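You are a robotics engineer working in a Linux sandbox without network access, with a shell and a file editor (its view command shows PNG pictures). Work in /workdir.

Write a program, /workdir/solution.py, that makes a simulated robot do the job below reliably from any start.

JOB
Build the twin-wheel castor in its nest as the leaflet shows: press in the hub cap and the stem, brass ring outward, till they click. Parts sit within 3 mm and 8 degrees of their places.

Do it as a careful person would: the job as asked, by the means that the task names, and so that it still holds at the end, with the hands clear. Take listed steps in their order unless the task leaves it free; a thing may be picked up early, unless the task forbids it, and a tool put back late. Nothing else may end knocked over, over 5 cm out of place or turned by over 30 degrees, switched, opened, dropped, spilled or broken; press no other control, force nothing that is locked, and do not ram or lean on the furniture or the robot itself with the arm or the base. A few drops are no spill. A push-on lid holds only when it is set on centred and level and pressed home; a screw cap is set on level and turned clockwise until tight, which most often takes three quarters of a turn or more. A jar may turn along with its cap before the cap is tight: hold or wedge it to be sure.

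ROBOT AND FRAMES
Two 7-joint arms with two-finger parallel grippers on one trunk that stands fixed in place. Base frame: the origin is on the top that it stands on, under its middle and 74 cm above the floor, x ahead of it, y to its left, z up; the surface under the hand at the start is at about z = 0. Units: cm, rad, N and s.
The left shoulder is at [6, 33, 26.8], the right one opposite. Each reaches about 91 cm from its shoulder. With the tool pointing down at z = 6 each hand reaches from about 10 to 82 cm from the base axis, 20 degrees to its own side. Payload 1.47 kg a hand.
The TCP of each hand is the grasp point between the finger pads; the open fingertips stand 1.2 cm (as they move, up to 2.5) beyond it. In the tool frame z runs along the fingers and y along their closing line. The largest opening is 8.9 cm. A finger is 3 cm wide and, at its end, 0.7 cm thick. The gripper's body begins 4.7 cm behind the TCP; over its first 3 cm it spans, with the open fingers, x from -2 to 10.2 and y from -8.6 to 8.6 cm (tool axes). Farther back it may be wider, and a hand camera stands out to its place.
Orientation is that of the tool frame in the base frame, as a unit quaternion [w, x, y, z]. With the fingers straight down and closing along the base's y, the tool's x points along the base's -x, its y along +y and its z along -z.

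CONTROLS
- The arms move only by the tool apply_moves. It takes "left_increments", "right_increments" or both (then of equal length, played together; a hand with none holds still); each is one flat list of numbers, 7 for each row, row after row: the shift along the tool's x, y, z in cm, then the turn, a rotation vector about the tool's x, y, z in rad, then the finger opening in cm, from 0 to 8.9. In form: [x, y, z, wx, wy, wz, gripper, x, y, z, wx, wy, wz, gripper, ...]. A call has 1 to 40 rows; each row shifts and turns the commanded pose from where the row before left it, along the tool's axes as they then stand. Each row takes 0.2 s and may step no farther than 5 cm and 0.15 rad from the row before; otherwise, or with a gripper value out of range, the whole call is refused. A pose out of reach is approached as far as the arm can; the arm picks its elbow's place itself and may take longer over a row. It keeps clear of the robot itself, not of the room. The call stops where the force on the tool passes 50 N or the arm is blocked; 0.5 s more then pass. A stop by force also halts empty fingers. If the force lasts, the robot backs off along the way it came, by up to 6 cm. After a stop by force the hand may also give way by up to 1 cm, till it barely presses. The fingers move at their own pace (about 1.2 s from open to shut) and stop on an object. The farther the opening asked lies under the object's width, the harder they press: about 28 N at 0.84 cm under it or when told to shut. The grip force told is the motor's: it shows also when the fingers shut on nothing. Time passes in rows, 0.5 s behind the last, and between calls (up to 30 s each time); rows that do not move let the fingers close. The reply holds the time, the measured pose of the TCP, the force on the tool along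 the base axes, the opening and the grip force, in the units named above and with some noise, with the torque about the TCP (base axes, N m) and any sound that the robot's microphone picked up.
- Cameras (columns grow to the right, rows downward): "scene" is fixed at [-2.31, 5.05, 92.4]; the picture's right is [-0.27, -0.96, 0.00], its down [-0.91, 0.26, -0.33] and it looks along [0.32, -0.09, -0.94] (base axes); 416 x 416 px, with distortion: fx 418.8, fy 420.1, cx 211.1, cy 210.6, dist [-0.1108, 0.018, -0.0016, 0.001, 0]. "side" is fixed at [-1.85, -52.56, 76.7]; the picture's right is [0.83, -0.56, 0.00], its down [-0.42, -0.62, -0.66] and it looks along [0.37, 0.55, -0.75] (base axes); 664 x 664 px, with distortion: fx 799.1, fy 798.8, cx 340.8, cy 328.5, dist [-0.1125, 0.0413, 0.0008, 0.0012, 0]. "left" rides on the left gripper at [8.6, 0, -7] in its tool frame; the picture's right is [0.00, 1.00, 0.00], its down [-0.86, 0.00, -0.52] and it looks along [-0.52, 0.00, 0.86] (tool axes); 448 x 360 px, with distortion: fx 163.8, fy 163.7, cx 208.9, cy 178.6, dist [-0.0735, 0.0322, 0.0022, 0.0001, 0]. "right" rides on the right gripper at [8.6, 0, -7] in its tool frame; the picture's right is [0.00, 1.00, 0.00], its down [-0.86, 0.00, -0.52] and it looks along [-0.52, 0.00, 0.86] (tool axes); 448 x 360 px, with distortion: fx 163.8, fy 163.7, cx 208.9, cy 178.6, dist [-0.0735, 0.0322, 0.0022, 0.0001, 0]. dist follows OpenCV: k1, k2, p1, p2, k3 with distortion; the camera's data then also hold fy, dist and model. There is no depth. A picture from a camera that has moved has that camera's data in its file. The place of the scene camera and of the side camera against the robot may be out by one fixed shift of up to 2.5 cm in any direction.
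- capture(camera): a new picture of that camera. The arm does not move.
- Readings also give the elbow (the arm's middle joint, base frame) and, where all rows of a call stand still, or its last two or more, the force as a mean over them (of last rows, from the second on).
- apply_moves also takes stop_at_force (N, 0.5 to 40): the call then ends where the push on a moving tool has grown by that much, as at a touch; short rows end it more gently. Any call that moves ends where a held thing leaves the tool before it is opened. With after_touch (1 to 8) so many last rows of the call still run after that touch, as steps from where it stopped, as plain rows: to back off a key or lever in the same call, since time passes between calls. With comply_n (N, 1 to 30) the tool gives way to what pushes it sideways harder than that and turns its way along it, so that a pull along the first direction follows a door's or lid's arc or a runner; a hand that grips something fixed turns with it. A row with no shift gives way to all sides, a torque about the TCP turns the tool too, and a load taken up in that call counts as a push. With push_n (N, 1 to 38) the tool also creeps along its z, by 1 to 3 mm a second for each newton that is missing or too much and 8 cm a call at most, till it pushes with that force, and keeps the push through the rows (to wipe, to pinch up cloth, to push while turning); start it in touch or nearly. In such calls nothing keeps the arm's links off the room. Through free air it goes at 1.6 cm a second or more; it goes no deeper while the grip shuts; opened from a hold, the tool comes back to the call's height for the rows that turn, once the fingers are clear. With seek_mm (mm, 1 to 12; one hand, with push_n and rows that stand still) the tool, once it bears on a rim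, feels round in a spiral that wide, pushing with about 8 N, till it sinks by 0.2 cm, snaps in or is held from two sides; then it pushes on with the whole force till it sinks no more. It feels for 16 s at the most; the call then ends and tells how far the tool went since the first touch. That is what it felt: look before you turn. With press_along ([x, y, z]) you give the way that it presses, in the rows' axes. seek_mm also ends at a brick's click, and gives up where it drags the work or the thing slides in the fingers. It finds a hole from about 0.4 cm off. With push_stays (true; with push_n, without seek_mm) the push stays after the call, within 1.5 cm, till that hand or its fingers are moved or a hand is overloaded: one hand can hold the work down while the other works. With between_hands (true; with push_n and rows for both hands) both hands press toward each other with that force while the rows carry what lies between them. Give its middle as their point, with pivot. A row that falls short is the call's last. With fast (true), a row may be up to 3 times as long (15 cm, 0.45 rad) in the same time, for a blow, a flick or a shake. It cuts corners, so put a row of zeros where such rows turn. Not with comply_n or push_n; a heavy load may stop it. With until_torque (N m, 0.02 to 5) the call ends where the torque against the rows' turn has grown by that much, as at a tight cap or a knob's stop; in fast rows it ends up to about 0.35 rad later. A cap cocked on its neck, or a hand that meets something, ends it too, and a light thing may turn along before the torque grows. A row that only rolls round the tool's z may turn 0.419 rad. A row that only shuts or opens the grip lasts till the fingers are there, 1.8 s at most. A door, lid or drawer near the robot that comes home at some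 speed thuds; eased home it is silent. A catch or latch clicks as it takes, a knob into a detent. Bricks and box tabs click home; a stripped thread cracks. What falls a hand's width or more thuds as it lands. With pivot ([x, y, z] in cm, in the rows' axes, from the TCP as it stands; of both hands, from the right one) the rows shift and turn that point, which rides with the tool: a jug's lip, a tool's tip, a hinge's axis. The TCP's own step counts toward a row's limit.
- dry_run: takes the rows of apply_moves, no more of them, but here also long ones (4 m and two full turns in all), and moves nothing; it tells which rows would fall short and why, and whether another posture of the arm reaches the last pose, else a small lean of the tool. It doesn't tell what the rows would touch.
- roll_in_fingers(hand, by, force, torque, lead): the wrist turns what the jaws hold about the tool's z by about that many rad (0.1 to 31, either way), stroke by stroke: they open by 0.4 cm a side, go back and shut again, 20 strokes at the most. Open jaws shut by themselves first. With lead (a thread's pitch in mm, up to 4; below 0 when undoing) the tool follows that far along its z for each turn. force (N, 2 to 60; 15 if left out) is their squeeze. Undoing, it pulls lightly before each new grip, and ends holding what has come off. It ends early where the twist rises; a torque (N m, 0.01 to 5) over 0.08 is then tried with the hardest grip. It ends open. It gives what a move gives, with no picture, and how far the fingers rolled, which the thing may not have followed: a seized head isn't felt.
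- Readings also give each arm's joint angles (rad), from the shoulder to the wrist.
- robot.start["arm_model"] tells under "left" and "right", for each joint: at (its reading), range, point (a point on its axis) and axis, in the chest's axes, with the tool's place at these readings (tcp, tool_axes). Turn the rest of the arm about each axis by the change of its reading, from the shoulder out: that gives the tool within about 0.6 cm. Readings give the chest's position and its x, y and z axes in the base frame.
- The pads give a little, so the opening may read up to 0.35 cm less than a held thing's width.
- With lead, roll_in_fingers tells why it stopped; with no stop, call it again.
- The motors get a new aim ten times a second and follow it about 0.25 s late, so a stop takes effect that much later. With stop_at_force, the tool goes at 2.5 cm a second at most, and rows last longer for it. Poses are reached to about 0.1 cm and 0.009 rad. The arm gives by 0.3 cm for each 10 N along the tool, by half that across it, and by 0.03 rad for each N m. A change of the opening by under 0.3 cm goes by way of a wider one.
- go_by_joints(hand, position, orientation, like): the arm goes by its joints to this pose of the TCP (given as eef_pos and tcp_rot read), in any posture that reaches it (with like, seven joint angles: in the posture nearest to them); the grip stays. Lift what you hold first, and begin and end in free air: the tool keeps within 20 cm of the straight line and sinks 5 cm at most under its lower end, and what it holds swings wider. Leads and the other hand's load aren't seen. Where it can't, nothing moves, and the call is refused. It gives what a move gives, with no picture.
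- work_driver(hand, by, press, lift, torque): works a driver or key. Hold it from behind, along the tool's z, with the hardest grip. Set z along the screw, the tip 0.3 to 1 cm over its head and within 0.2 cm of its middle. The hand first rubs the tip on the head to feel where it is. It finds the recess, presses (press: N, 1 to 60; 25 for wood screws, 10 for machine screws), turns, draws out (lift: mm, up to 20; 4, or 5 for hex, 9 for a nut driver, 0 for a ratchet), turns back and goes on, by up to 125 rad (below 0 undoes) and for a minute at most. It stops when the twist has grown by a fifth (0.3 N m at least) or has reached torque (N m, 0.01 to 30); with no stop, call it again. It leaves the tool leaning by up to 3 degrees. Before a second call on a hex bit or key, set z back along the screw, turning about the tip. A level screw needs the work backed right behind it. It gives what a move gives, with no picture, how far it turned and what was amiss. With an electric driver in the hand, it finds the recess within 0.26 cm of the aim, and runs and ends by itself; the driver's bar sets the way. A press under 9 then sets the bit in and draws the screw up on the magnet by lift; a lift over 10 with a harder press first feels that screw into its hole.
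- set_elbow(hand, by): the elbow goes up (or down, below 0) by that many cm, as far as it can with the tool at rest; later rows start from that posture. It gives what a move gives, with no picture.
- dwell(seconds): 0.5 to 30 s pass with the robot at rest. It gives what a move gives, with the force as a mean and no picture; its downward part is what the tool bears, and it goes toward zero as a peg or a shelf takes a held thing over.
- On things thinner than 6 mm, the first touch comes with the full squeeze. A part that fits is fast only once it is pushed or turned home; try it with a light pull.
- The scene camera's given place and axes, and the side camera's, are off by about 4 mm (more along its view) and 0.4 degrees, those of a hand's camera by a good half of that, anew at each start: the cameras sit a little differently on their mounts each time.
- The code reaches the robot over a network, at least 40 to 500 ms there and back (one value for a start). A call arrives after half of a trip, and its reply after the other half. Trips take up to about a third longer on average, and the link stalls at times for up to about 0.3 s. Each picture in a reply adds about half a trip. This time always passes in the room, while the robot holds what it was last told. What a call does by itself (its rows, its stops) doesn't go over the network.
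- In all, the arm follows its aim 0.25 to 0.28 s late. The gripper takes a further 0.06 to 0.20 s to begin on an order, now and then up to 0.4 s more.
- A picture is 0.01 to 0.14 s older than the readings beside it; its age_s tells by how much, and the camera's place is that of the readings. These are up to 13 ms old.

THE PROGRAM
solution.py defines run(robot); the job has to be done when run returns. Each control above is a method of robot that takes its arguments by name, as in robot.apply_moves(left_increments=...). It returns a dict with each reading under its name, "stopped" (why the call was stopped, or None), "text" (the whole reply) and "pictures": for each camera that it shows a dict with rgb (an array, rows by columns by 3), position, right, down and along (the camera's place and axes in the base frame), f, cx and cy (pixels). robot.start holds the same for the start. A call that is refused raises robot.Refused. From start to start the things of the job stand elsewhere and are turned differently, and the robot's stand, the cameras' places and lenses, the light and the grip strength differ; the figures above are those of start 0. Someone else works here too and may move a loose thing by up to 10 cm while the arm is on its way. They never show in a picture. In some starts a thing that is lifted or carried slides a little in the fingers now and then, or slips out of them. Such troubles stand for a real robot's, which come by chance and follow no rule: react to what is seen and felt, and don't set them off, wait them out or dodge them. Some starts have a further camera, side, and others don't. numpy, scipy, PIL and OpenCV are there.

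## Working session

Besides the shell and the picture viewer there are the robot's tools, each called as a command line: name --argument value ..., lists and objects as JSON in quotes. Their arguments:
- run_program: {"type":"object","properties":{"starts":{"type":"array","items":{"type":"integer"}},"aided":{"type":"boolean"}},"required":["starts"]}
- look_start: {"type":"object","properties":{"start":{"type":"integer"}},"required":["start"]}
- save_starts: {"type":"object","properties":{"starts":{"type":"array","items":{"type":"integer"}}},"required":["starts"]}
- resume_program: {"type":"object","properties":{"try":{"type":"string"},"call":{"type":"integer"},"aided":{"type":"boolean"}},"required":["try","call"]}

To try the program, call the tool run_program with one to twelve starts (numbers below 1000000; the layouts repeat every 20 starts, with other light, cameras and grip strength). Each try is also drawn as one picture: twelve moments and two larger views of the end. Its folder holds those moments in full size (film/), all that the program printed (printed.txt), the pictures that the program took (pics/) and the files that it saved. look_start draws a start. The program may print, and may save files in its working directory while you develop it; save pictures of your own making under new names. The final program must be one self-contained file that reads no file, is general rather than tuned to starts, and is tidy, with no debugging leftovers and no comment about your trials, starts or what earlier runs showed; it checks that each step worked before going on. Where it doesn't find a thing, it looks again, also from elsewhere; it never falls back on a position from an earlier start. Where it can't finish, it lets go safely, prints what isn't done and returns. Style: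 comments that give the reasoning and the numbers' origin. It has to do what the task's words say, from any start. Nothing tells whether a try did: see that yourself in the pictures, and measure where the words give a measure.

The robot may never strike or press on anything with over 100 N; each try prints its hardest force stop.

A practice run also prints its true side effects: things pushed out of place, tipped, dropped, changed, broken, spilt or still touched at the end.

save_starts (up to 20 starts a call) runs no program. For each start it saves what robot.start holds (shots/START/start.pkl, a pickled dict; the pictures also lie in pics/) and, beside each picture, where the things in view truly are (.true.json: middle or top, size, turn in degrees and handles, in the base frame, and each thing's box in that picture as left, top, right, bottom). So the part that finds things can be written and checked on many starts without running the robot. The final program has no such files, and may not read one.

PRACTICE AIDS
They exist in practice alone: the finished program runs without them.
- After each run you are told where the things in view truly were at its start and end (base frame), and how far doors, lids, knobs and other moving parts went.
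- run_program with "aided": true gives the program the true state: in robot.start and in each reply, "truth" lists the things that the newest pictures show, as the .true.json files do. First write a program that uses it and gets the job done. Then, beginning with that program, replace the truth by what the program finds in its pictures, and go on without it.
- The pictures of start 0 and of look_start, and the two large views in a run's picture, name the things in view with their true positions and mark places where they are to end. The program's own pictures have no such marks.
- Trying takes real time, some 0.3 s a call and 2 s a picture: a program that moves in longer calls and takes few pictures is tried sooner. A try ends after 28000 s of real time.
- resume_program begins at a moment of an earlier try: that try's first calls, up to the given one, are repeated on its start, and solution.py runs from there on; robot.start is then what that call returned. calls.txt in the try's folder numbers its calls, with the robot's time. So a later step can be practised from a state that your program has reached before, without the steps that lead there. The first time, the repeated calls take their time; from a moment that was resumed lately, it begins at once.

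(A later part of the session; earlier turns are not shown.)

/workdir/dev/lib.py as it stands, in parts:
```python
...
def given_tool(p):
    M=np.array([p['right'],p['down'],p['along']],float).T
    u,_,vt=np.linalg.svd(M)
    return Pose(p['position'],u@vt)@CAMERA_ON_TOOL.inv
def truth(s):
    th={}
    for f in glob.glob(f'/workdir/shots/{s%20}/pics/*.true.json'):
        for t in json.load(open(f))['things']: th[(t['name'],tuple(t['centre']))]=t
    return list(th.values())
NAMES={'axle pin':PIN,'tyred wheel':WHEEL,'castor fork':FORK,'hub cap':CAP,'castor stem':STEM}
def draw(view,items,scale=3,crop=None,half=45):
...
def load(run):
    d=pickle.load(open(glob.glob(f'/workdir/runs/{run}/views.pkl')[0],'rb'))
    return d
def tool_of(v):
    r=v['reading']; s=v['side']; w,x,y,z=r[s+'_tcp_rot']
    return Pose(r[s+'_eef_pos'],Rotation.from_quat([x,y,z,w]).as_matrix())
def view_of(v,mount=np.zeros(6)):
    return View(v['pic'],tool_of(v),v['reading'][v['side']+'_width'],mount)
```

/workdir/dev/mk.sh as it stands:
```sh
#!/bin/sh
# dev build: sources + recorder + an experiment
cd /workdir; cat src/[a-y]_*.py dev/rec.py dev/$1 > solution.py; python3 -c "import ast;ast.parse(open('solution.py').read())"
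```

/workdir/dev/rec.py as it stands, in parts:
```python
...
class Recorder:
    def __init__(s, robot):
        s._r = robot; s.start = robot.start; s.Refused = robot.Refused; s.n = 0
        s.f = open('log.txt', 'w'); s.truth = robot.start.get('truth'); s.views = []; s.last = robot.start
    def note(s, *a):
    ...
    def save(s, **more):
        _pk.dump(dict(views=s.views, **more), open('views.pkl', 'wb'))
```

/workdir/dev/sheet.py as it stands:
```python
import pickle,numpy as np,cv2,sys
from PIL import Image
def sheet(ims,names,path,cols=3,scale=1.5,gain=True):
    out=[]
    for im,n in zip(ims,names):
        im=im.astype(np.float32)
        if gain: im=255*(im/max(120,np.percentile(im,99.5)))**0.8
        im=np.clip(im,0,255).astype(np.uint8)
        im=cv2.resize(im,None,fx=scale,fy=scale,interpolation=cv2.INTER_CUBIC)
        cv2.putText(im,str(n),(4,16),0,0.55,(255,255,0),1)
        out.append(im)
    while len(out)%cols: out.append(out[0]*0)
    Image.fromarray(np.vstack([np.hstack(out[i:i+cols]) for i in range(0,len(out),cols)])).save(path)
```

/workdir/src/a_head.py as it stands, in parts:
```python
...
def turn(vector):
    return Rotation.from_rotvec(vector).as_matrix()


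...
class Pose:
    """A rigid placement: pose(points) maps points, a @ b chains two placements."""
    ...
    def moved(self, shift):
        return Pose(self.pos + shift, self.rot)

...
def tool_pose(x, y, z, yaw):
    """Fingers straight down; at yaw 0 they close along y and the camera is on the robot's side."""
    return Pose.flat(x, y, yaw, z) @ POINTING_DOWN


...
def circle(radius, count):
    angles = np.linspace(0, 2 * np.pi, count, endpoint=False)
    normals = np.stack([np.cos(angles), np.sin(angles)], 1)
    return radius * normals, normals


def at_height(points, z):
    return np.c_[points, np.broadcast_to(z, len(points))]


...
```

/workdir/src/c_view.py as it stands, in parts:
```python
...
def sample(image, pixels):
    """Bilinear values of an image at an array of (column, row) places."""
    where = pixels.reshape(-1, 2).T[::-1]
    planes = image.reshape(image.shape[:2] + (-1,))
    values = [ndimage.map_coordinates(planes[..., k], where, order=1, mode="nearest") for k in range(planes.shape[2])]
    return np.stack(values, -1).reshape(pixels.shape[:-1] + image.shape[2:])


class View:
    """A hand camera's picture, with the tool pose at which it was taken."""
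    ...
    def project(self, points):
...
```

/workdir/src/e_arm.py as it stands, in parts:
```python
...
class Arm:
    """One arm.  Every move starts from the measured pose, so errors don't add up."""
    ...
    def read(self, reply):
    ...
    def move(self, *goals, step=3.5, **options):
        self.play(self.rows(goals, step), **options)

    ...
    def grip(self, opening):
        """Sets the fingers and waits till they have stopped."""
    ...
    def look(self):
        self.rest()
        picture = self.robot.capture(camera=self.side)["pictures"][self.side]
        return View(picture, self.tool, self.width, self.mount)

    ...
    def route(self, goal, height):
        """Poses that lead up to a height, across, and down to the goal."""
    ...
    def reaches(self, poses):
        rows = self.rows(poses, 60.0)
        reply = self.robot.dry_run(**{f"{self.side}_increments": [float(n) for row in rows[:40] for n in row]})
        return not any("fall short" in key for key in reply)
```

resume_program --try "009_start0" --call 278 --aided true

```text
start 0: the program crashed; ended at 435 s after 57 calls; force stops 0; side effects: none; picture: runs/010_start0/film.png
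truly, at the start (base frame, cm): axle pin middle [21.0, 4.9, 3.0], turned -33.0 degrees; tyred wheel middle [34.5, 5.7, 0.8], turned 59.0 degrees; tyred wheel middle [35.1, -17.9, 0.8], turned 167.0 degrees; castor fork middle [32.5, 16.7, 0.9], turned 112.0 degrees; hub cap middle [30.0, -29.6, 0.6], turned 143.0 degrees; castor stem middle [28.6, -24.1, 0.7], turned 3.0 degrees; leaflet middle [60.0, 1.8, 13.3], turned -85.0 degrees
truly, at the end (base frame, cm): axle pin middle [32.9, -3.1, 3.7], turned -34.0 degrees; tyred wheel middle [30.2, -7.9, 2.0], turned 87.0 degrees; tyred wheel middle [32.9, -3.1, 2.0], turned 168.0 degrees; castor fork middle [33.5, -4.4, 3.6], turned 96.0 degrees; hub cap middle [32.9, -3.1, 6.7], turned 143.0 degrees; castor stem middle [34.8, -7.8, 3.6], turned 2.0 degrees; leaflet middle [60.0, 1.8, 13.3], turned -85.0 degrees
[([28.54, -24.03], 0.8, 0.37), ([28.59, -23.97], 3.1, 0.32), ([28.42, -23.96], -0.8, 0.32)] held [ 1.94 -0.04  2.69] w 1.09 27.9
   [ 1.76 -7.11  3.01] [-0.5 -0.6 -0.8] False 1.09 False
   [ 1.83 -6.95  2.96] [ 0.6 -0.5 -1.1] False 1.09 False
   [ 1.78 -6.65  2.97] [-0.4 -0.1 -0.4] False 1.09 False
   [ 1.84 -6.35  3.06] [ 0.3 -0.4  0.1] False 1.09 False
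   [ 1.78 -6.15  3.02] [-0.2 -0.2  0.1] False 1.09 False
   [ 1.76 -5.82  2.99] [-0.3 -0.2 -1. ] False 1.09 False
   [ 1.71 -5.58  3.07] [ 0.  -0.2 -0.4] False 1.09 False
   [ 1.77 -5.34  2.98] [0.  0.1 0.5] False 1.09 False
   [ 1.86 -5.15  2.9 ] [ 0.4 -0.2  0.3] False 1.09 False
   [ 1.76 -4.9   2.9 ] [-0.5 -0.2  0.6] False 1.09 False
   [ 1.8  -4.65  3.06] [ 0.  -0.6  0.1] False 1.09 False
   [ 1.82 -4.44  2.93] [ 0.4 -1.3  0.5] False 1.09 False
   [ 1.81 -4.31  3.02] [ 0.8 -6.7  1.7] False 1.09 True
 back [ 1.75 -4.39  3.01] [ 0.2 -0.6  0.9] False 1.09 False
 back [ 1.83 -4.47  2.92] [-0.1  0.3  1.7] False 1.09 False
 back [ 1.81 -4.72  2.95] [0.9 0.3 0.2] False 1.09 False
Traceback (most recent call last):
  File "solution.py", line 804, in run
    rec.save()
    ~~~~~~~~^^
  File "solution.py", line 798, in save
    _pk.dump(dict(views=s.views, **more), open('views.pkl', 'wb'))
    ~~~~~~~~^^^^^^^^^^^^^^^^^^^^^^^^^^^^^^^^^^^^^^^^^^^^^^^^^^^^^^
AttributeError: Can't get local object 'Recorder.__getattr__.<locals>.call'
```

View /workdir/runs/010_start0/film.png

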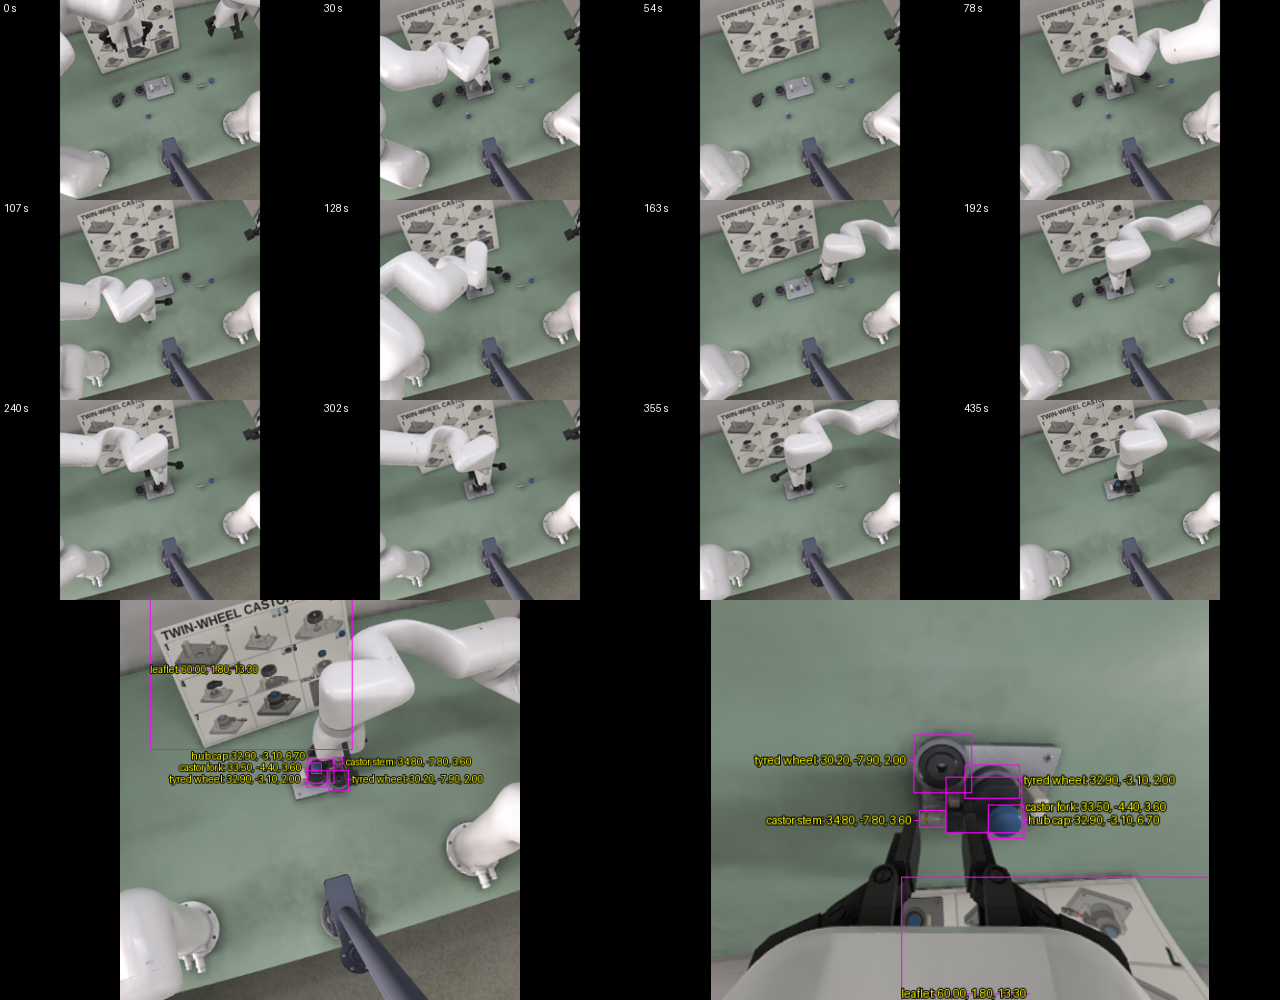

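```bash
cd /workdir/runs/010_start0; head -8 log.txt | cut -c1-200; echo ...; tail -22 log.txt | cut -c1-200; ls pics | head -20; head -5 calls.txt; tail -3 calls.txt
```

```text
1 apply r  3r d[0.0, 0.0, 0.0] g4.0 t371.4 p[32.66, -2.98, 9.09] yaw-89.8 z[-0.008, -0.011] F[1.02, 0.3, -0.02] T[0.0, -0.04, 0.0] w3.97 f0.1 j7 0.13
2 apply r  2r d[-0.07, -0.05, -6.0] g4.0 t372.5 p[32.72, -2.91, 15.18] yaw-89.8 z[-0.007, -0.01] F[-0.6, -0.3, -0.2] T[-0.03, 0.02, 0.0] w3.97 f0.0 j7 0.10
3 dwell r  t373.6 p[32.74, -2.91, 15.14] yaw-89.8 z[-0.008, -0.011] F[-0.03, 0.13, 0.05] T[0.0, -0.04, -0.01] w3.97 f0.2 j7 0.10
4 captu r  | view 0
5 apply r  9r d[-21.18, -4.17, 4.14] g3.5 t376.4 p[28.51, -24.01, 10.84] yaw-89.8 z[0.004, -0.001] F[-0.1, -0.2, 0.5] T[0.02, -0.02, 0.02] w3.44 f0.1 j7 -0.26
6 dwell r  t377.6 p[28.52, -23.98, 10.87] yaw-89.8 z[0.004, -0.001] F[-0.11, -0.02, -0.21] T[0.02, -0.02, 0.01] w3.44 f0.0 j7 -0.25
7 captu r  | view 1
8 apply r  2r d[-1.94, 0.02, 5.18] g3.5 t379.3 p[28.61, -25.87, 5.55] yaw-89.4 z[-0.008, -0.0] F[-0.2, 0.4, -0.4] T[0.03, 0.02, 0.01] w3.44 f0.1 j7 -0.35
...
36 apply r {'stop_at': 20} 3r d[0.25, 0.0, 0.0] g0.0 t408.9 p[34.95, -11.28, 5.76] yaw-88.1 z[-0.001, -0.004] F[0.3, -0.4, 0.1] T[-0.05, -0.01, -0.01] w1.09 f28.1 j7 -0.04
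37 apply r {'stop_at': 20} 3r d[0.25, 0.0, 0.0] g0.0 t410.1 p[34.89, -11.08, 5.72] yaw-88.1 z[-0.001, -0.004] F[-0.2, -0.2, 0.1] T[-0.03, 0.01, 0.0] w1.09 f28.0 j7 -0.04
38 apply r {'stop_at': 20} 3r d[0.25, 0.0, 0.0] g0.0 t411.4 p[34.87, -10.75, 5.69] yaw-88.1 z[-0.001, -0.004] F[-0.3, -0.2, -1.0] T[-0.01, -0.01, -0.02] w1.09 f27.9 j7 -0.03
39 apply r {'stop_at': 20} 3r d[0.25, 0.0, 0.0] g0.0 t412.7 p[34.82, -10.51, 5.77] yaw-88.1 z[-0.001, -0.004] F[0.0, -0.2, -0.4] T[0.03, -0.02, 0.0] w1.09 f27.6 j7 -0.03
40 apply r {'stop_at': 20} 3r d[0.25, 0.0, 0.0] g0.0 t413.9 p[34.88, -10.27, 5.68] yaw-88.1 z[-0.001, -0.004] F[0.0, 0.1, 0.5] T[0.01, 0.01, -0.01] w1.09 f27.8 j7 -0.02
41 apply r {'stop_at': 20} 3r d[0.25, 0.0, 0.0] g0.0 t415.2 p[34.97, -10.09, 5.59] yaw-88.1 z[-0.001, -0.001] F[0.4, -0.2, 0.3] T[-0.03, 0.0, -0.01] w1.09 f27.9 j7 -0.02
42 apply r {'stop_at': 20} 3r d[0.25, 0.0, 0.0] g0.0 t416.5 p[34.87, -9.84, 5.59] yaw-88.1 z[-0.001, -0.001] F[-0.5, -0.2, 0.6] T[-0.01, 0.01, 0.0] w1.09 f27.6 j7 -0.02
43 apply r {'stop_at': 20} 3r d[0.25, 0.0, 0.0] g0.0 t417.7 p[34.91, -9.58, 5.76] yaw-88.1 z[-0.001, -0.004] F[0.0, -0.6, 0.1] T[0.0, 0.01, 0.02] w1.09 f27.9 j7 -0.01
44 apply r {'stop_at': 20} 3r d[0.25, 0.0, 0.0] g0.0 t419.0 p[34.93, -9.38, 5.63] yaw-88.1 z[0.0, -0.003] F[0.4, -1.3, 0.5] T[-0.06, 0.0, -0.02] w1.09 f28.1 j7 -0.01
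45 apply r {'stop_at': 20} 3r d[0.25, 0.0, 0.0] g0.0 t420.3 p[34.92, -9.24, 5.72] yaw-88.1 z[-0.001, -0.007] F[0.8, -6.7, 1.7] T[-0.12, 0.0, 0.08] w1.09 f27.7 j7 -0.01 | heard: snap
46 dwell r  t421.4 p[34.93, -9.22, 5.74] yaw-88.1 z[-0.001, -0.007] F[0.76, -7.03, 2.2] T[-0.1, 0.01, 0.09] w1.09 f28.4 j7 -0.01
47 captu r  | view 7
48 apply r {'stop_at': 5} 2r d[-0.2, 0.0, 0.0] g0.0 t422.8 p[34.85, -9.32, 5.71] yaw-88.4 z[-0.001, -0.007] F[0.2, -0.6, 0.9] T[0.0, 0.01, 0.01] w1.09 f28.2 j7 0.00
49 apply r {'stop_at': 5} 2r d[-0.2, 0.0, 0.0] g0.0 t423.9 p[34.93, -9.41, 5.62] yaw-88.4 z[-0.001, -0.004] F[-0.1, 0.3, 1.7] T[0.09, 0.04, 0.02] w1.09 f27.5 j7 -0.00
50 apply r {'stop_at': 5} 2r d[-0.2, 0.0, 0.0] g0.0 t424.9 p[34.9, -9.66, 5.65] yaw-88.5 z[-0.001, -0.004] F[0.9, 0.3, 0.2] T[0.08, -0.02, -0.04] w1.09 f28.0 j7 -0.00
51 apply r  3r d[0.0, 0.0, 0.0] g3.0 t426.6 p[34.9, -9.66, 5.65] yaw-88.5 z[-0.001, -0.004] F[0.29, -0.03, -0.13] T[0.01, 0.06, 0.0] w2.96 f0.0 j7 -0.00
52 apply r  4r d[-1.03, -0.04, -8.0] g3.0 t428.1 p[34.86, -10.73, 13.63] yaw-88.5 z[0.0, -0.003] F[0.7, -0.1, -0.5] T[0.0, 0.01, 0.02] w2.96 f0.1 j7 -0.05
53 dwell r  t429.2 p[34.88, -10.71, 13.6] yaw-88.5 z[-0.001, -0.004] F[0.2, 0.09, 0.09] T[-0.01, 0.0, -0.02] w2.96 f0.0 j7 -0.05
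54 captu r  | view 8
55 apply r  15r d[2.96, 0.38, 3.6] g3.0 t433.2 p[32.92, -7.9, 10.06] yaw0.2 z[-0.002, -0.0] F[-0.2, 0.6, -0.3] T[0.05, 0.0, -0.02] w2.96 f0.1 j7 -1.46
56 dwell r  t434.4 p[32.9, -7.9, 10.08] yaw0.2 z[-0.002, -0.0] F[-0.22, 0.1, -0.12] T[0.0, 0.02, 0.01] w2.96 f0.1 j7 -1.46
57 captu r  | view 9
315_right.json
315_right.png
319_right.json
319_right.png
323_right.json
323_right.png
331_right.json
331_right.png
335_right.json
335_right.png
338_right.json
338_right.png
342_right.json
342_right.png
349_right.json
349_right.png
365_right.json
365_right.png
372_right.json
372_right.png
1 1.7 s apply_moves
2 2.9 s apply_moves
3 4.8 s apply_moves
4 6.8 s apply_moves
5 7.8 s dwell
333 433.2 s apply_moves
334 434.4 s dwell
335 434.5 s capture
```

```bash
cd /workdir; python3 - <<'E'
p='dev/rec.py'; s=open(p).read()
s=s.replace("s.views = []; s.last = robot.start","s.views = []; s.last = robot.start; s.tag = ''; s.side = 'left'")
open(p,'w').write(s)
E
cd dev; cat > t_cue.py <<'E'
from lib import *
rows=[]
for s in (1,3,4,6,9,13,15,18):
    f=sorted(glob.glob(f'/workdir/runs/00[67]_start{s}/shots.pkl'))[-1]
    sh=pickle.load(open(f,'rb'))
    views=[View(p,given_tool(p),8.9,np.zeros(6)) for _,p,_ in sh]
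    a=[];b=[]
    for t in sorted([t for t in truth(s) if t['name'] in NAMES],key=lambda t:t['name'])[:6]:
        v=views[0 if t['centre'][1]>2 else 1]
        c=v.project(np.r_[t['centre'][:2],0.7]).astype(np.float32)
        im=np.clip(255*(np.maximum(v.image,0)*0.55)**0.75,0,255).astype(np.uint8)
        cue=(np.stack([v.cues['grey'],v.cues['grey'],np.maximum(v.cues['grey'],v.cues['blue'])],-1)*255).astype(np.uint8)
        a.append(np.hstack([cv2.resize(cv2.getRectSubPix(x,(40,40),(float(c[0]),float(c[1]))),None,fx=3,fy=3,interpolation=cv2.INTER_NEAREST) for x in (im,cue)]))
    while len(a)<6:a.append(a[0]*0)
    rows.append(np.hstack(a))
Image.fromarray(np.vstack(rows)).save('/workdir/v/a.png')
E
python3 t_cue.py
```

```text
(no output)
```

View /workdir/v/a.png

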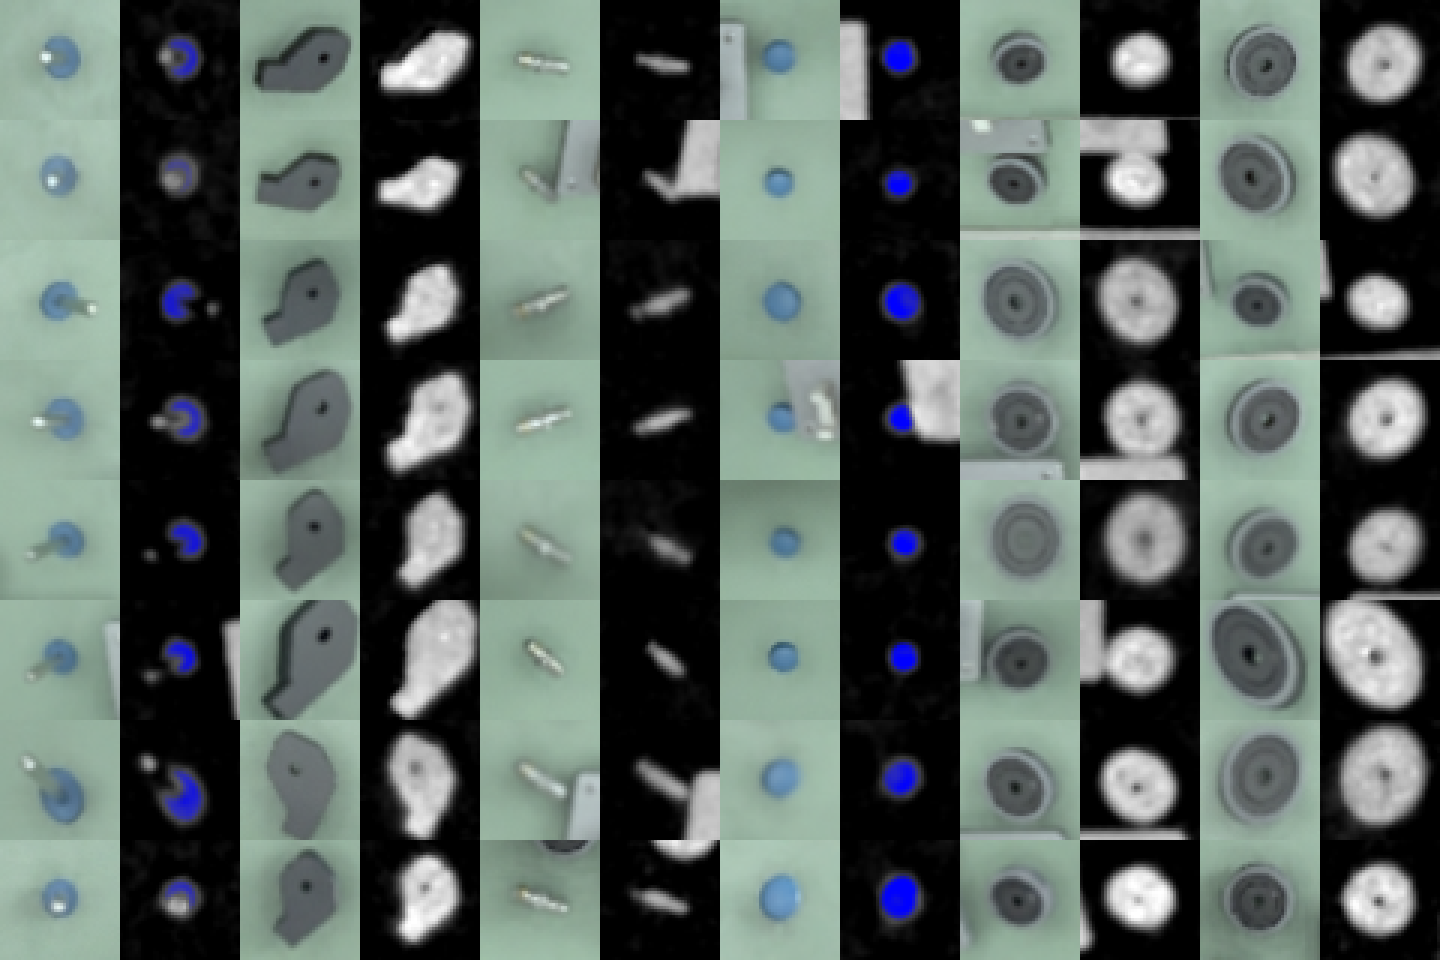

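```bash
cd /workdir/dev; cat > t_tr.py <<'E'
from lib import *
sh=pickle.load(open('/workdir/runs/007_start19/shots.pkl','rb'))
ims=[]
for _,p,_ in sh:
    v=View(p,given_tool(p),8.9,np.zeros(6))
    im=draw(v,[],2)
    for c,r,z,col in (((0,0),6,0,(255,0,0)),((0,0),6,8,(255,255,0)),((6,33),7,0,(255,0,0)),((6,-33),7,0,(255,0,0))):
        for uv in v.project(at_height(circle(r,40)[0]+c,z)): cv2.circle(im,(int(uv[0]*2),int(uv[1]*2)),1,col,-1)
    ims.append(im[:600])
st=pickle.load(open('/workdir/shots/19/start.pkl','rb'))
print(st['pictures'].keys())
Image.fromarray(np.hstack(ims)).save('/workdir/v/a.png')
E
python3 t_tr.py; ls /workdir/shots/*/pics/000_side.png | tr '\n' ' '
```

```text
dict_keys(['scene', 'right', 'left', 'side'])
/workdir/shots/0/pics/000_side.png /workdir/shots/1/pics/000_side.png /workdir/shots/10/pics/000_side.png /workdir/shots/11/pics/000_side.png /workdir/shots/12/pics/000_side.png /workdir/shots/13/pics/000_side.png /workdir/shots/14/pics/000_side.png /workdir/shots/15/pics/000_side.png /workdir/shots/16/pics/000_side.png /workdir/shots/17/pics/000_side.png /workdir/shots/18/pics/000_side.png /workdir/shots/19/pics/000_side.png /workdir/shots/2/pics/000_side.png /workdir/shots/3/pics/000_side.png /workdir/shots/4/pics/000_side.png /workdir/shots/5/pics/000_side.png /workdir/shots/6/pics/000_side.png /workdir/shots/7/pics/000_side.png /workdir/shots/8/pics/000_side.png /workdir/shots/9/pics/000_side.png 
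```

View /workdir/v/a.png

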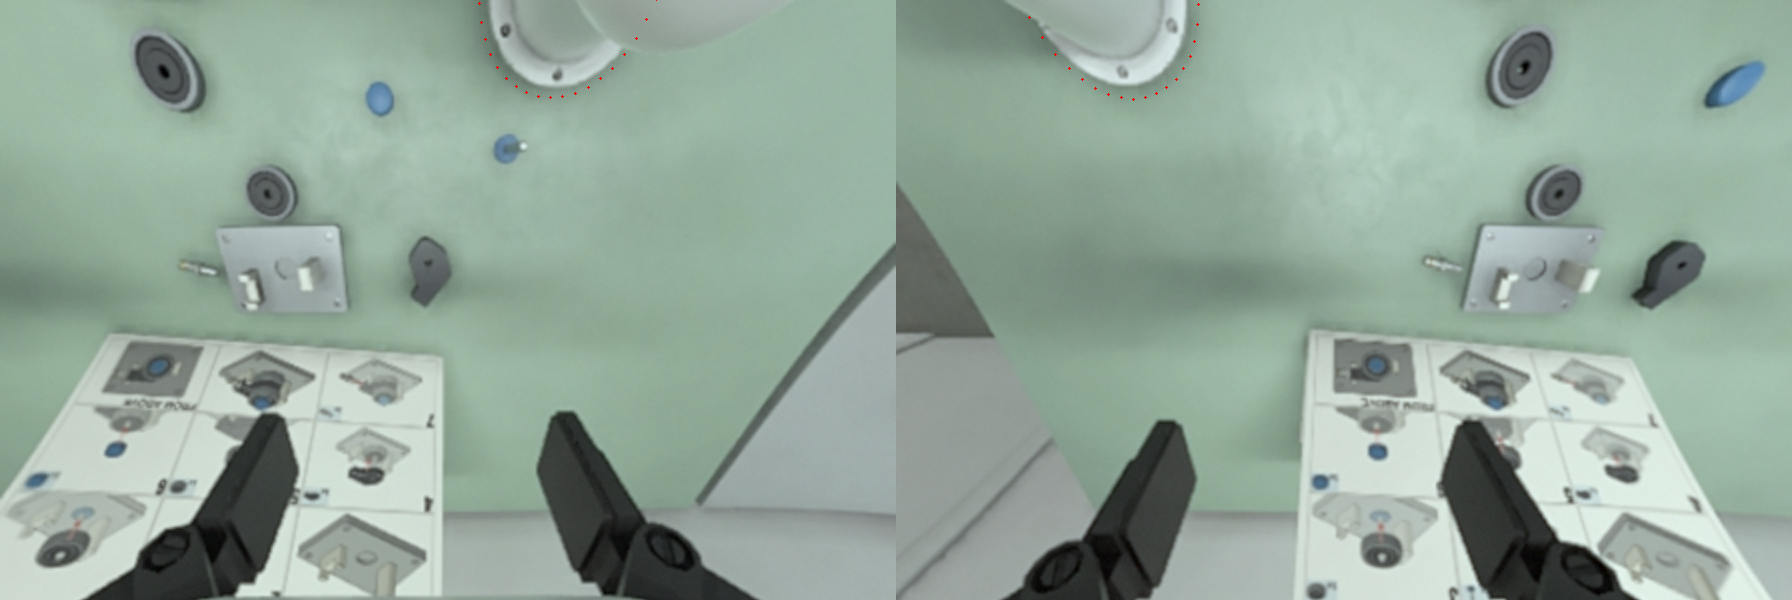

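```bash
cd /workdir/dev; cat > t_tr.py <<'E'
from lib import *
def proj(p,P):
    M=np.array([p['right'],p['down'],p['along']]); l=(np.array(P,float)-p['position'])@M.T
    return cv2.projectPoints(l,np.zeros(3),np.zeros(3),np.array([[p['f'],0,p['cx']],[0,p['fy'],p['cy']],[0,0,1]]),np.array(p['dist'],float))[0][:,0]
ims=[]
for s in range(20):
    st=pickle.load(open(f'/workdir/shots/{s}/start.pkl','rb'))
    for cam in ('side','scene'):
        if cam not in st['pictures'] or (cam=='scene' and s>1): continue
        p=st['pictures'][cam]; c=proj(p,[[2,0,8]])[0]; H,W=p['rgb'].shape[:2]
        if not(20<c[0]<W-20 and 20<c[1]<H-20): continue
        d=np.linalg.norm(p['position']-np.array([2,0,8])); half=int(p['f']*16/d)
        k=400/(2*half)
        im=cv2.resize(cv2.getRectSubPix(p['rgb'],(2*half,2*half),(float(c[0]),float(c[1]))),(400,400),interpolation=cv2.INTER_CUBIC)
        im=(255*(im/im.max())**0.6).astype(np.uint8)
        for z,col in ((0,(255,0,0)),(10,(255,255,0))):
            box=np.array([[-6,-4,z],[8,-4,z],[8,4,z],[-6,4,z]])
            uv=((proj(p,box)-c)*k+200).astype(np.int32); cv2.polylines(im,[uv],True,col,1)
        cv2.putText(im,f"{s}{cam} {np.round(p['position'])}",(4,14),0,0.5,(255,255,0),1)
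        ims.append(im)
print(len(ims)); ims=ims[:8]
while len(ims)%4: ims.append(ims[0]*0)
Image.fromarray(np.vstack([np.hstack(ims[i:i+4]) for i in range(0,len(ims),4)])).save('/workdir/v/a.png')
E
python3 t_tr.py
```

```text
18
```

View /workdir/v/a.png

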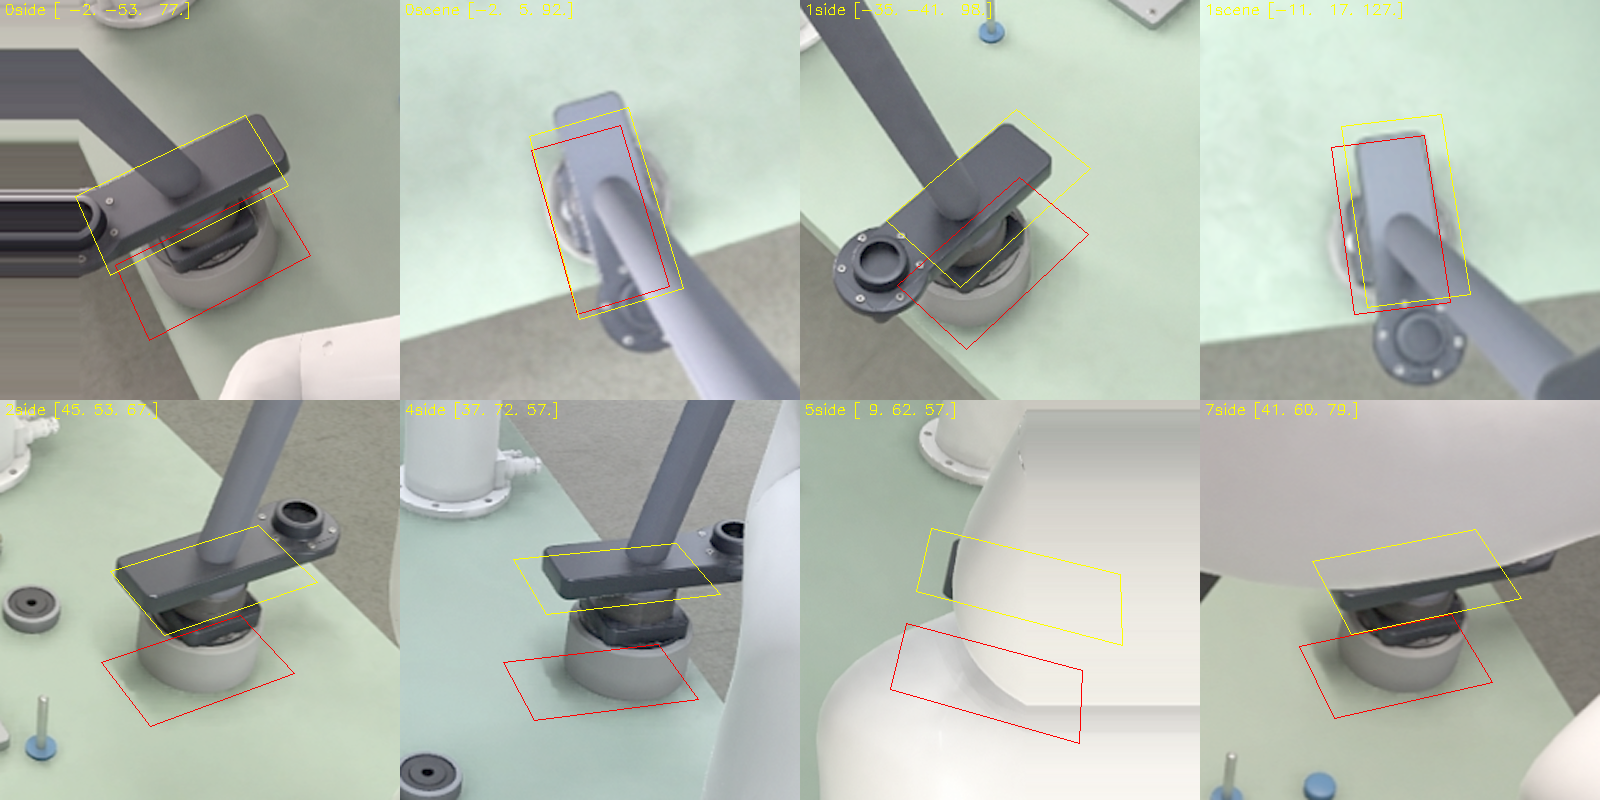

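```bash
cd /workdir; cat > dev/x4.py <<'E'

def run(robot):
    rec=Recorder(robot)
    try: explore(rec)
    except Exception: print(_tb.format_exc())
    rec.save()
def explore(rec):
    L,R=arms=[Arm(rec,'left'),Arm(rec,'right')]
    for a in arms:
        a.move(Pose(np.r_[a.tool.pos[:2],max(a.tool.pos[2],31)],a.tool.rot))
    L.move(*L.route(tool_pose(28,35,30,np.pi),30))
    R.move(*R.route(tool_pose(28,-35,30,-np.pi/2),30))
    for a in arms:
      for op in (7.0,):
        a.opening=op
        for y in (0,8*a.sign):
          for yaw,pitch in ((180,0),(180,15),(135,0),(225,0),(90,0),(270,0)):
            lo,hi=4,20
            for _ in range(5):
                x=(lo+hi)/2
                g=tool_pose(x,y,2.6,np.radians(yaw))@Pose(rot=turn([0,-np.radians(pitch),0]))
                ok=a.reaches(a.route(g,25)[::3]+[g.moved([0,0,22]),g.moved([0,0,12]),g.moved([0,0,6]),g])
                lo,hi=(lo,x) if ok else (x,hi)
            print(a.side,op,y,yaw,pitch,hi,g.rot[:,2].round(2))
    R.move(*R.route(tool_pose(25,-8,14,0),30))
    L.move(*L.route(tool_pose(25,20,25,-np.pi/2),30))
    g=tool_pose(25,12,16,-np.pi/2)@Pose(rot=turn([0,np.radians(50),0])); print(g.rot[:,2])
    L.opening=8.9; L.move(g)
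    for yaw,op in ((0,2.5),(-90,2.5),(-90,7),(-90,8.9),(-270,7)):
        if yaw==-270: R.move(*R.route(tool_pose(25,-10,14,-np.pi),14))
        else: R.move(*R.route(tool_pose(25,-10,14,np.radians(yaw)),14))
        R.grip(op); L.look()
E
dev/mk.sh x4.py
```

```text
(no output)
```

run_program --starts '[0]' --aided true

```text
start 0: the program ran to its end; ended at 70 s after 150 calls; force stops 0; side effects: none; picture: runs/011_start0/film.png
truly, at the start (base frame, cm): axle pin middle [21.0, 4.9, 3.0], turned -33.0 degrees; tyred wheel middle [34.5, 5.7, 0.8], turned 59.0 degrees; tyred wheel middle [35.1, -17.9, 0.8], turned 167.0 degrees; castor fork middle [32.5, 16.7, 0.9], turned 112.0 degrees; hub cap middle [30.0, -29.6, 0.6], turned 143.0 degrees; castor stem middle [28.6, -24.1, 0.7], turned 3.0 degrees; leaflet middle [60.0, 1.8, 13.3], turned -85.0 degrees
truly, at the end (base frame, cm): axle pin middle [21.0, 4.9, 3.0], turned -33.0 degrees; tyred wheel middle [34.5, 5.7, 0.8], turned 59.0 degrees; tyred wheel middle [35.1, -17.9, 0.8], turned 167.0 degrees; castor fork middle [32.5, 16.7, 0.9], turned 112.0 degrees; hub cap middle [30.0, -29.6, 0.6], turned 143.0 degrees; castor stem middle [28.6, -24.1, 0.7], turned 3.0 degrees; leaflet middle [60.0, 1.8, 13.3], turned -85.0 degrees
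left 7.0 0 180 0 7.5 [ 0.  0. -1.]
left 7.0 0 180 15 5.5 [-0.26  0.   -0.97]
left 7.0 0 135 0 10.0 [ 0.  0. -1.]
left 7.0 0 225 0 10.0 [ 0.  0. -1.]
left 7.0 0 90 0 12.0 [ 0.  0. -1.]
left 7.0 0 270 0 12.0 [ 0.  0. -1.]
left 7.0 8 180 0 6.5 [ 0.  0. -1.]
left 7.0 8 180 15 6.5 [-0.26  0.   -0.97]
left 7.0 8 135 0 9.0 [ 0.  0. -1.]
left 7.0 8 225 0 4.5 [ 0.  0. -1.]
left 7.0 8 90 0 4.5 [ 0.  0. -1.]
left 7.0 8 270 0 4.5 [ 0.  0. -1.]
right 7.0 0 180 0 7.5 [ 0.  0. -1.]
right 7.0 0 180 15 5.5 [-0.26  0.   -0.97]
right 7.0 0 135 0 9.5 [ 0.  0. -1.]
right 7.0 0 225 0 10.0 [ 0.  0. -1.]
right 7.0 0 90 0 12.0 [ 0.  0. -1.]
right 7.0 0 270 0 12.0 [ 0.  0. -1.]
right 7.0 -8 180 0 6.0 [ 0.  0. -1.]
right 7.0 -8 180 15 6.5 [-0.26  0.   -0.97]
right 7.0 -8 135 0 4.5 [ 0.  0. -1.]
right 7.0 -8 225 0 9.0 [ 0.  0. -1.]
right 7.0 -8 90 0 4.5 [ 0.  0. -1.]
right 7.0 -8 270 0 4.5 [ 0.  0. -1.]
[-4.69066938e-17  7.66044443e-01 -6.42787610e-01]
```

```bash
cd /workdir; python3 - <<'E'
s=open('dev/x4.py').read()
i=s.index("    for a in arms:\n      for op"); j=s.index("    R.move(*R.route(tool_pose(25,-8")
s=s[:i]+s[j:]
s=s.replace("np.radians(50)","-np.radians(50)").replace("tool_pose(25,12,16","tool_pose(25,10,15")
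open('dev/x4.py','w').write(s)
E
dev/mk.sh x4.py
```

```text
(no output)
```

run_program --starts '[0]' --aided true

```text
start 0: the program ran to its end; ended at 50 s after 27 calls; force stops 0; side effects: none; picture: runs/012_start0/film.png
truly, at the start (base frame, cm): axle pin middle [21.0, 4.9, 3.0], turned -33.0 degrees; tyred wheel middle [34.5, 5.7, 0.8], turned 59.0 degrees; tyred wheel middle [35.1, -17.9, 0.8], turned 167.0 degrees; castor fork middle [32.5, 16.7, 0.9], turned 112.0 degrees; hub cap middle [30.0, -29.6, 0.6], turned 143.0 degrees; castor stem middle [28.6, -24.1, 0.7], turned 3.0 degrees; leaflet middle [60.0, 1.8, 13.3], turned -85.0 degrees
truly, at the end (base frame, cm): axle pin middle [21.0, 4.9, 3.0], turned -33.0 degrees; tyred wheel middle [34.5, 5.7, 0.8], turned 59.0 degrees; tyred wheel middle [35.1, -17.9, 0.8], turned 167.0 degrees; castor fork middle [32.5, 16.7, 0.9], turned 112.0 degrees; hub cap middle [30.0, -29.6, 0.6], turned 143.0 degrees; castor stem middle [28.6, -24.1, 0.7], turned 3.0 degrees; leaflet middle [60.0, 1.8, 13.3], turned -85.0 degrees
[ 4.69066938e-17 -7.66044443e-01 -6.42787610e-01]
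```

```bash
cd /workdir/dev; cat > t_hand.py <<'E'
from lib import *
d=load('012_start0'); ims=[]
for v in d['views']:
    view=view_of(v,np.array([0.1971,0.0174,0.0131,-0.0034,-0.0019,-0.0005]))
    r=dict(v); r['side']='right'; T=tool_of(r); w=v['reading']['right_width']
    # resample on the upright plane through the right TCP, facing the camera
    u,z=np.meshgrid(np.arange(-13,13,1/15),np.arange(24,-4,-1/15))
    P=T.pos+np.stack([u,0*u,z],-1)
    im=sample(np.asarray(v['pic']['rgb'],np.float32),view.project(P)); im=(255*(im/im.max())**0.55).astype(np.uint8).copy()
    for k in range(-12,13,4): cv2.line(im,((k+13)*15,0),((k+13)*15,420),(255,255,0) if k else (255,0,0),1); cv2.putText(im,str(k),((k+13)*15+2,12),0,0.4,(255,0,0))
    for k in range(0,24,4): cv2.line(im,(0,(24-k)*15),(390,(24-k)*15),(255,255,0) if k else (255,0,0),1); cv2.putText(im,str(k),(2,(24-k)*15-2),0,0.4,(255,0,0))
    print(view.camera.pos.round(1),T.pos,np.degrees(T.yaw).round(),w); ims.append(im)
ims.append(ims[0]*0)
Image.fromarray(cv2.resize(np.vstack([np.hstack(ims[:3]),np.hstack(ims[3:6])]),None,fx=1.4,fy=1.4)).save('/workdir/v/a.png')
E
python3 t_hand.py
```

```text
[25.3 20.8 12.7] [ 24.96 -10.06  14.05] -0.0 2.5
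[25.3 20.8 12.7] [25.06 -9.84 13.86] -90.0 2.5
[25.3 20.8 12.7] [25.04 -9.86 13.91] -90.0 7.02
[25.3 20.8 12.7] [ 25.03 -10.08  14.08] -90.0 8.89
[25.3 20.8 12.7] [ 24.97 -10.06  14.01] 180.0 7.03
```

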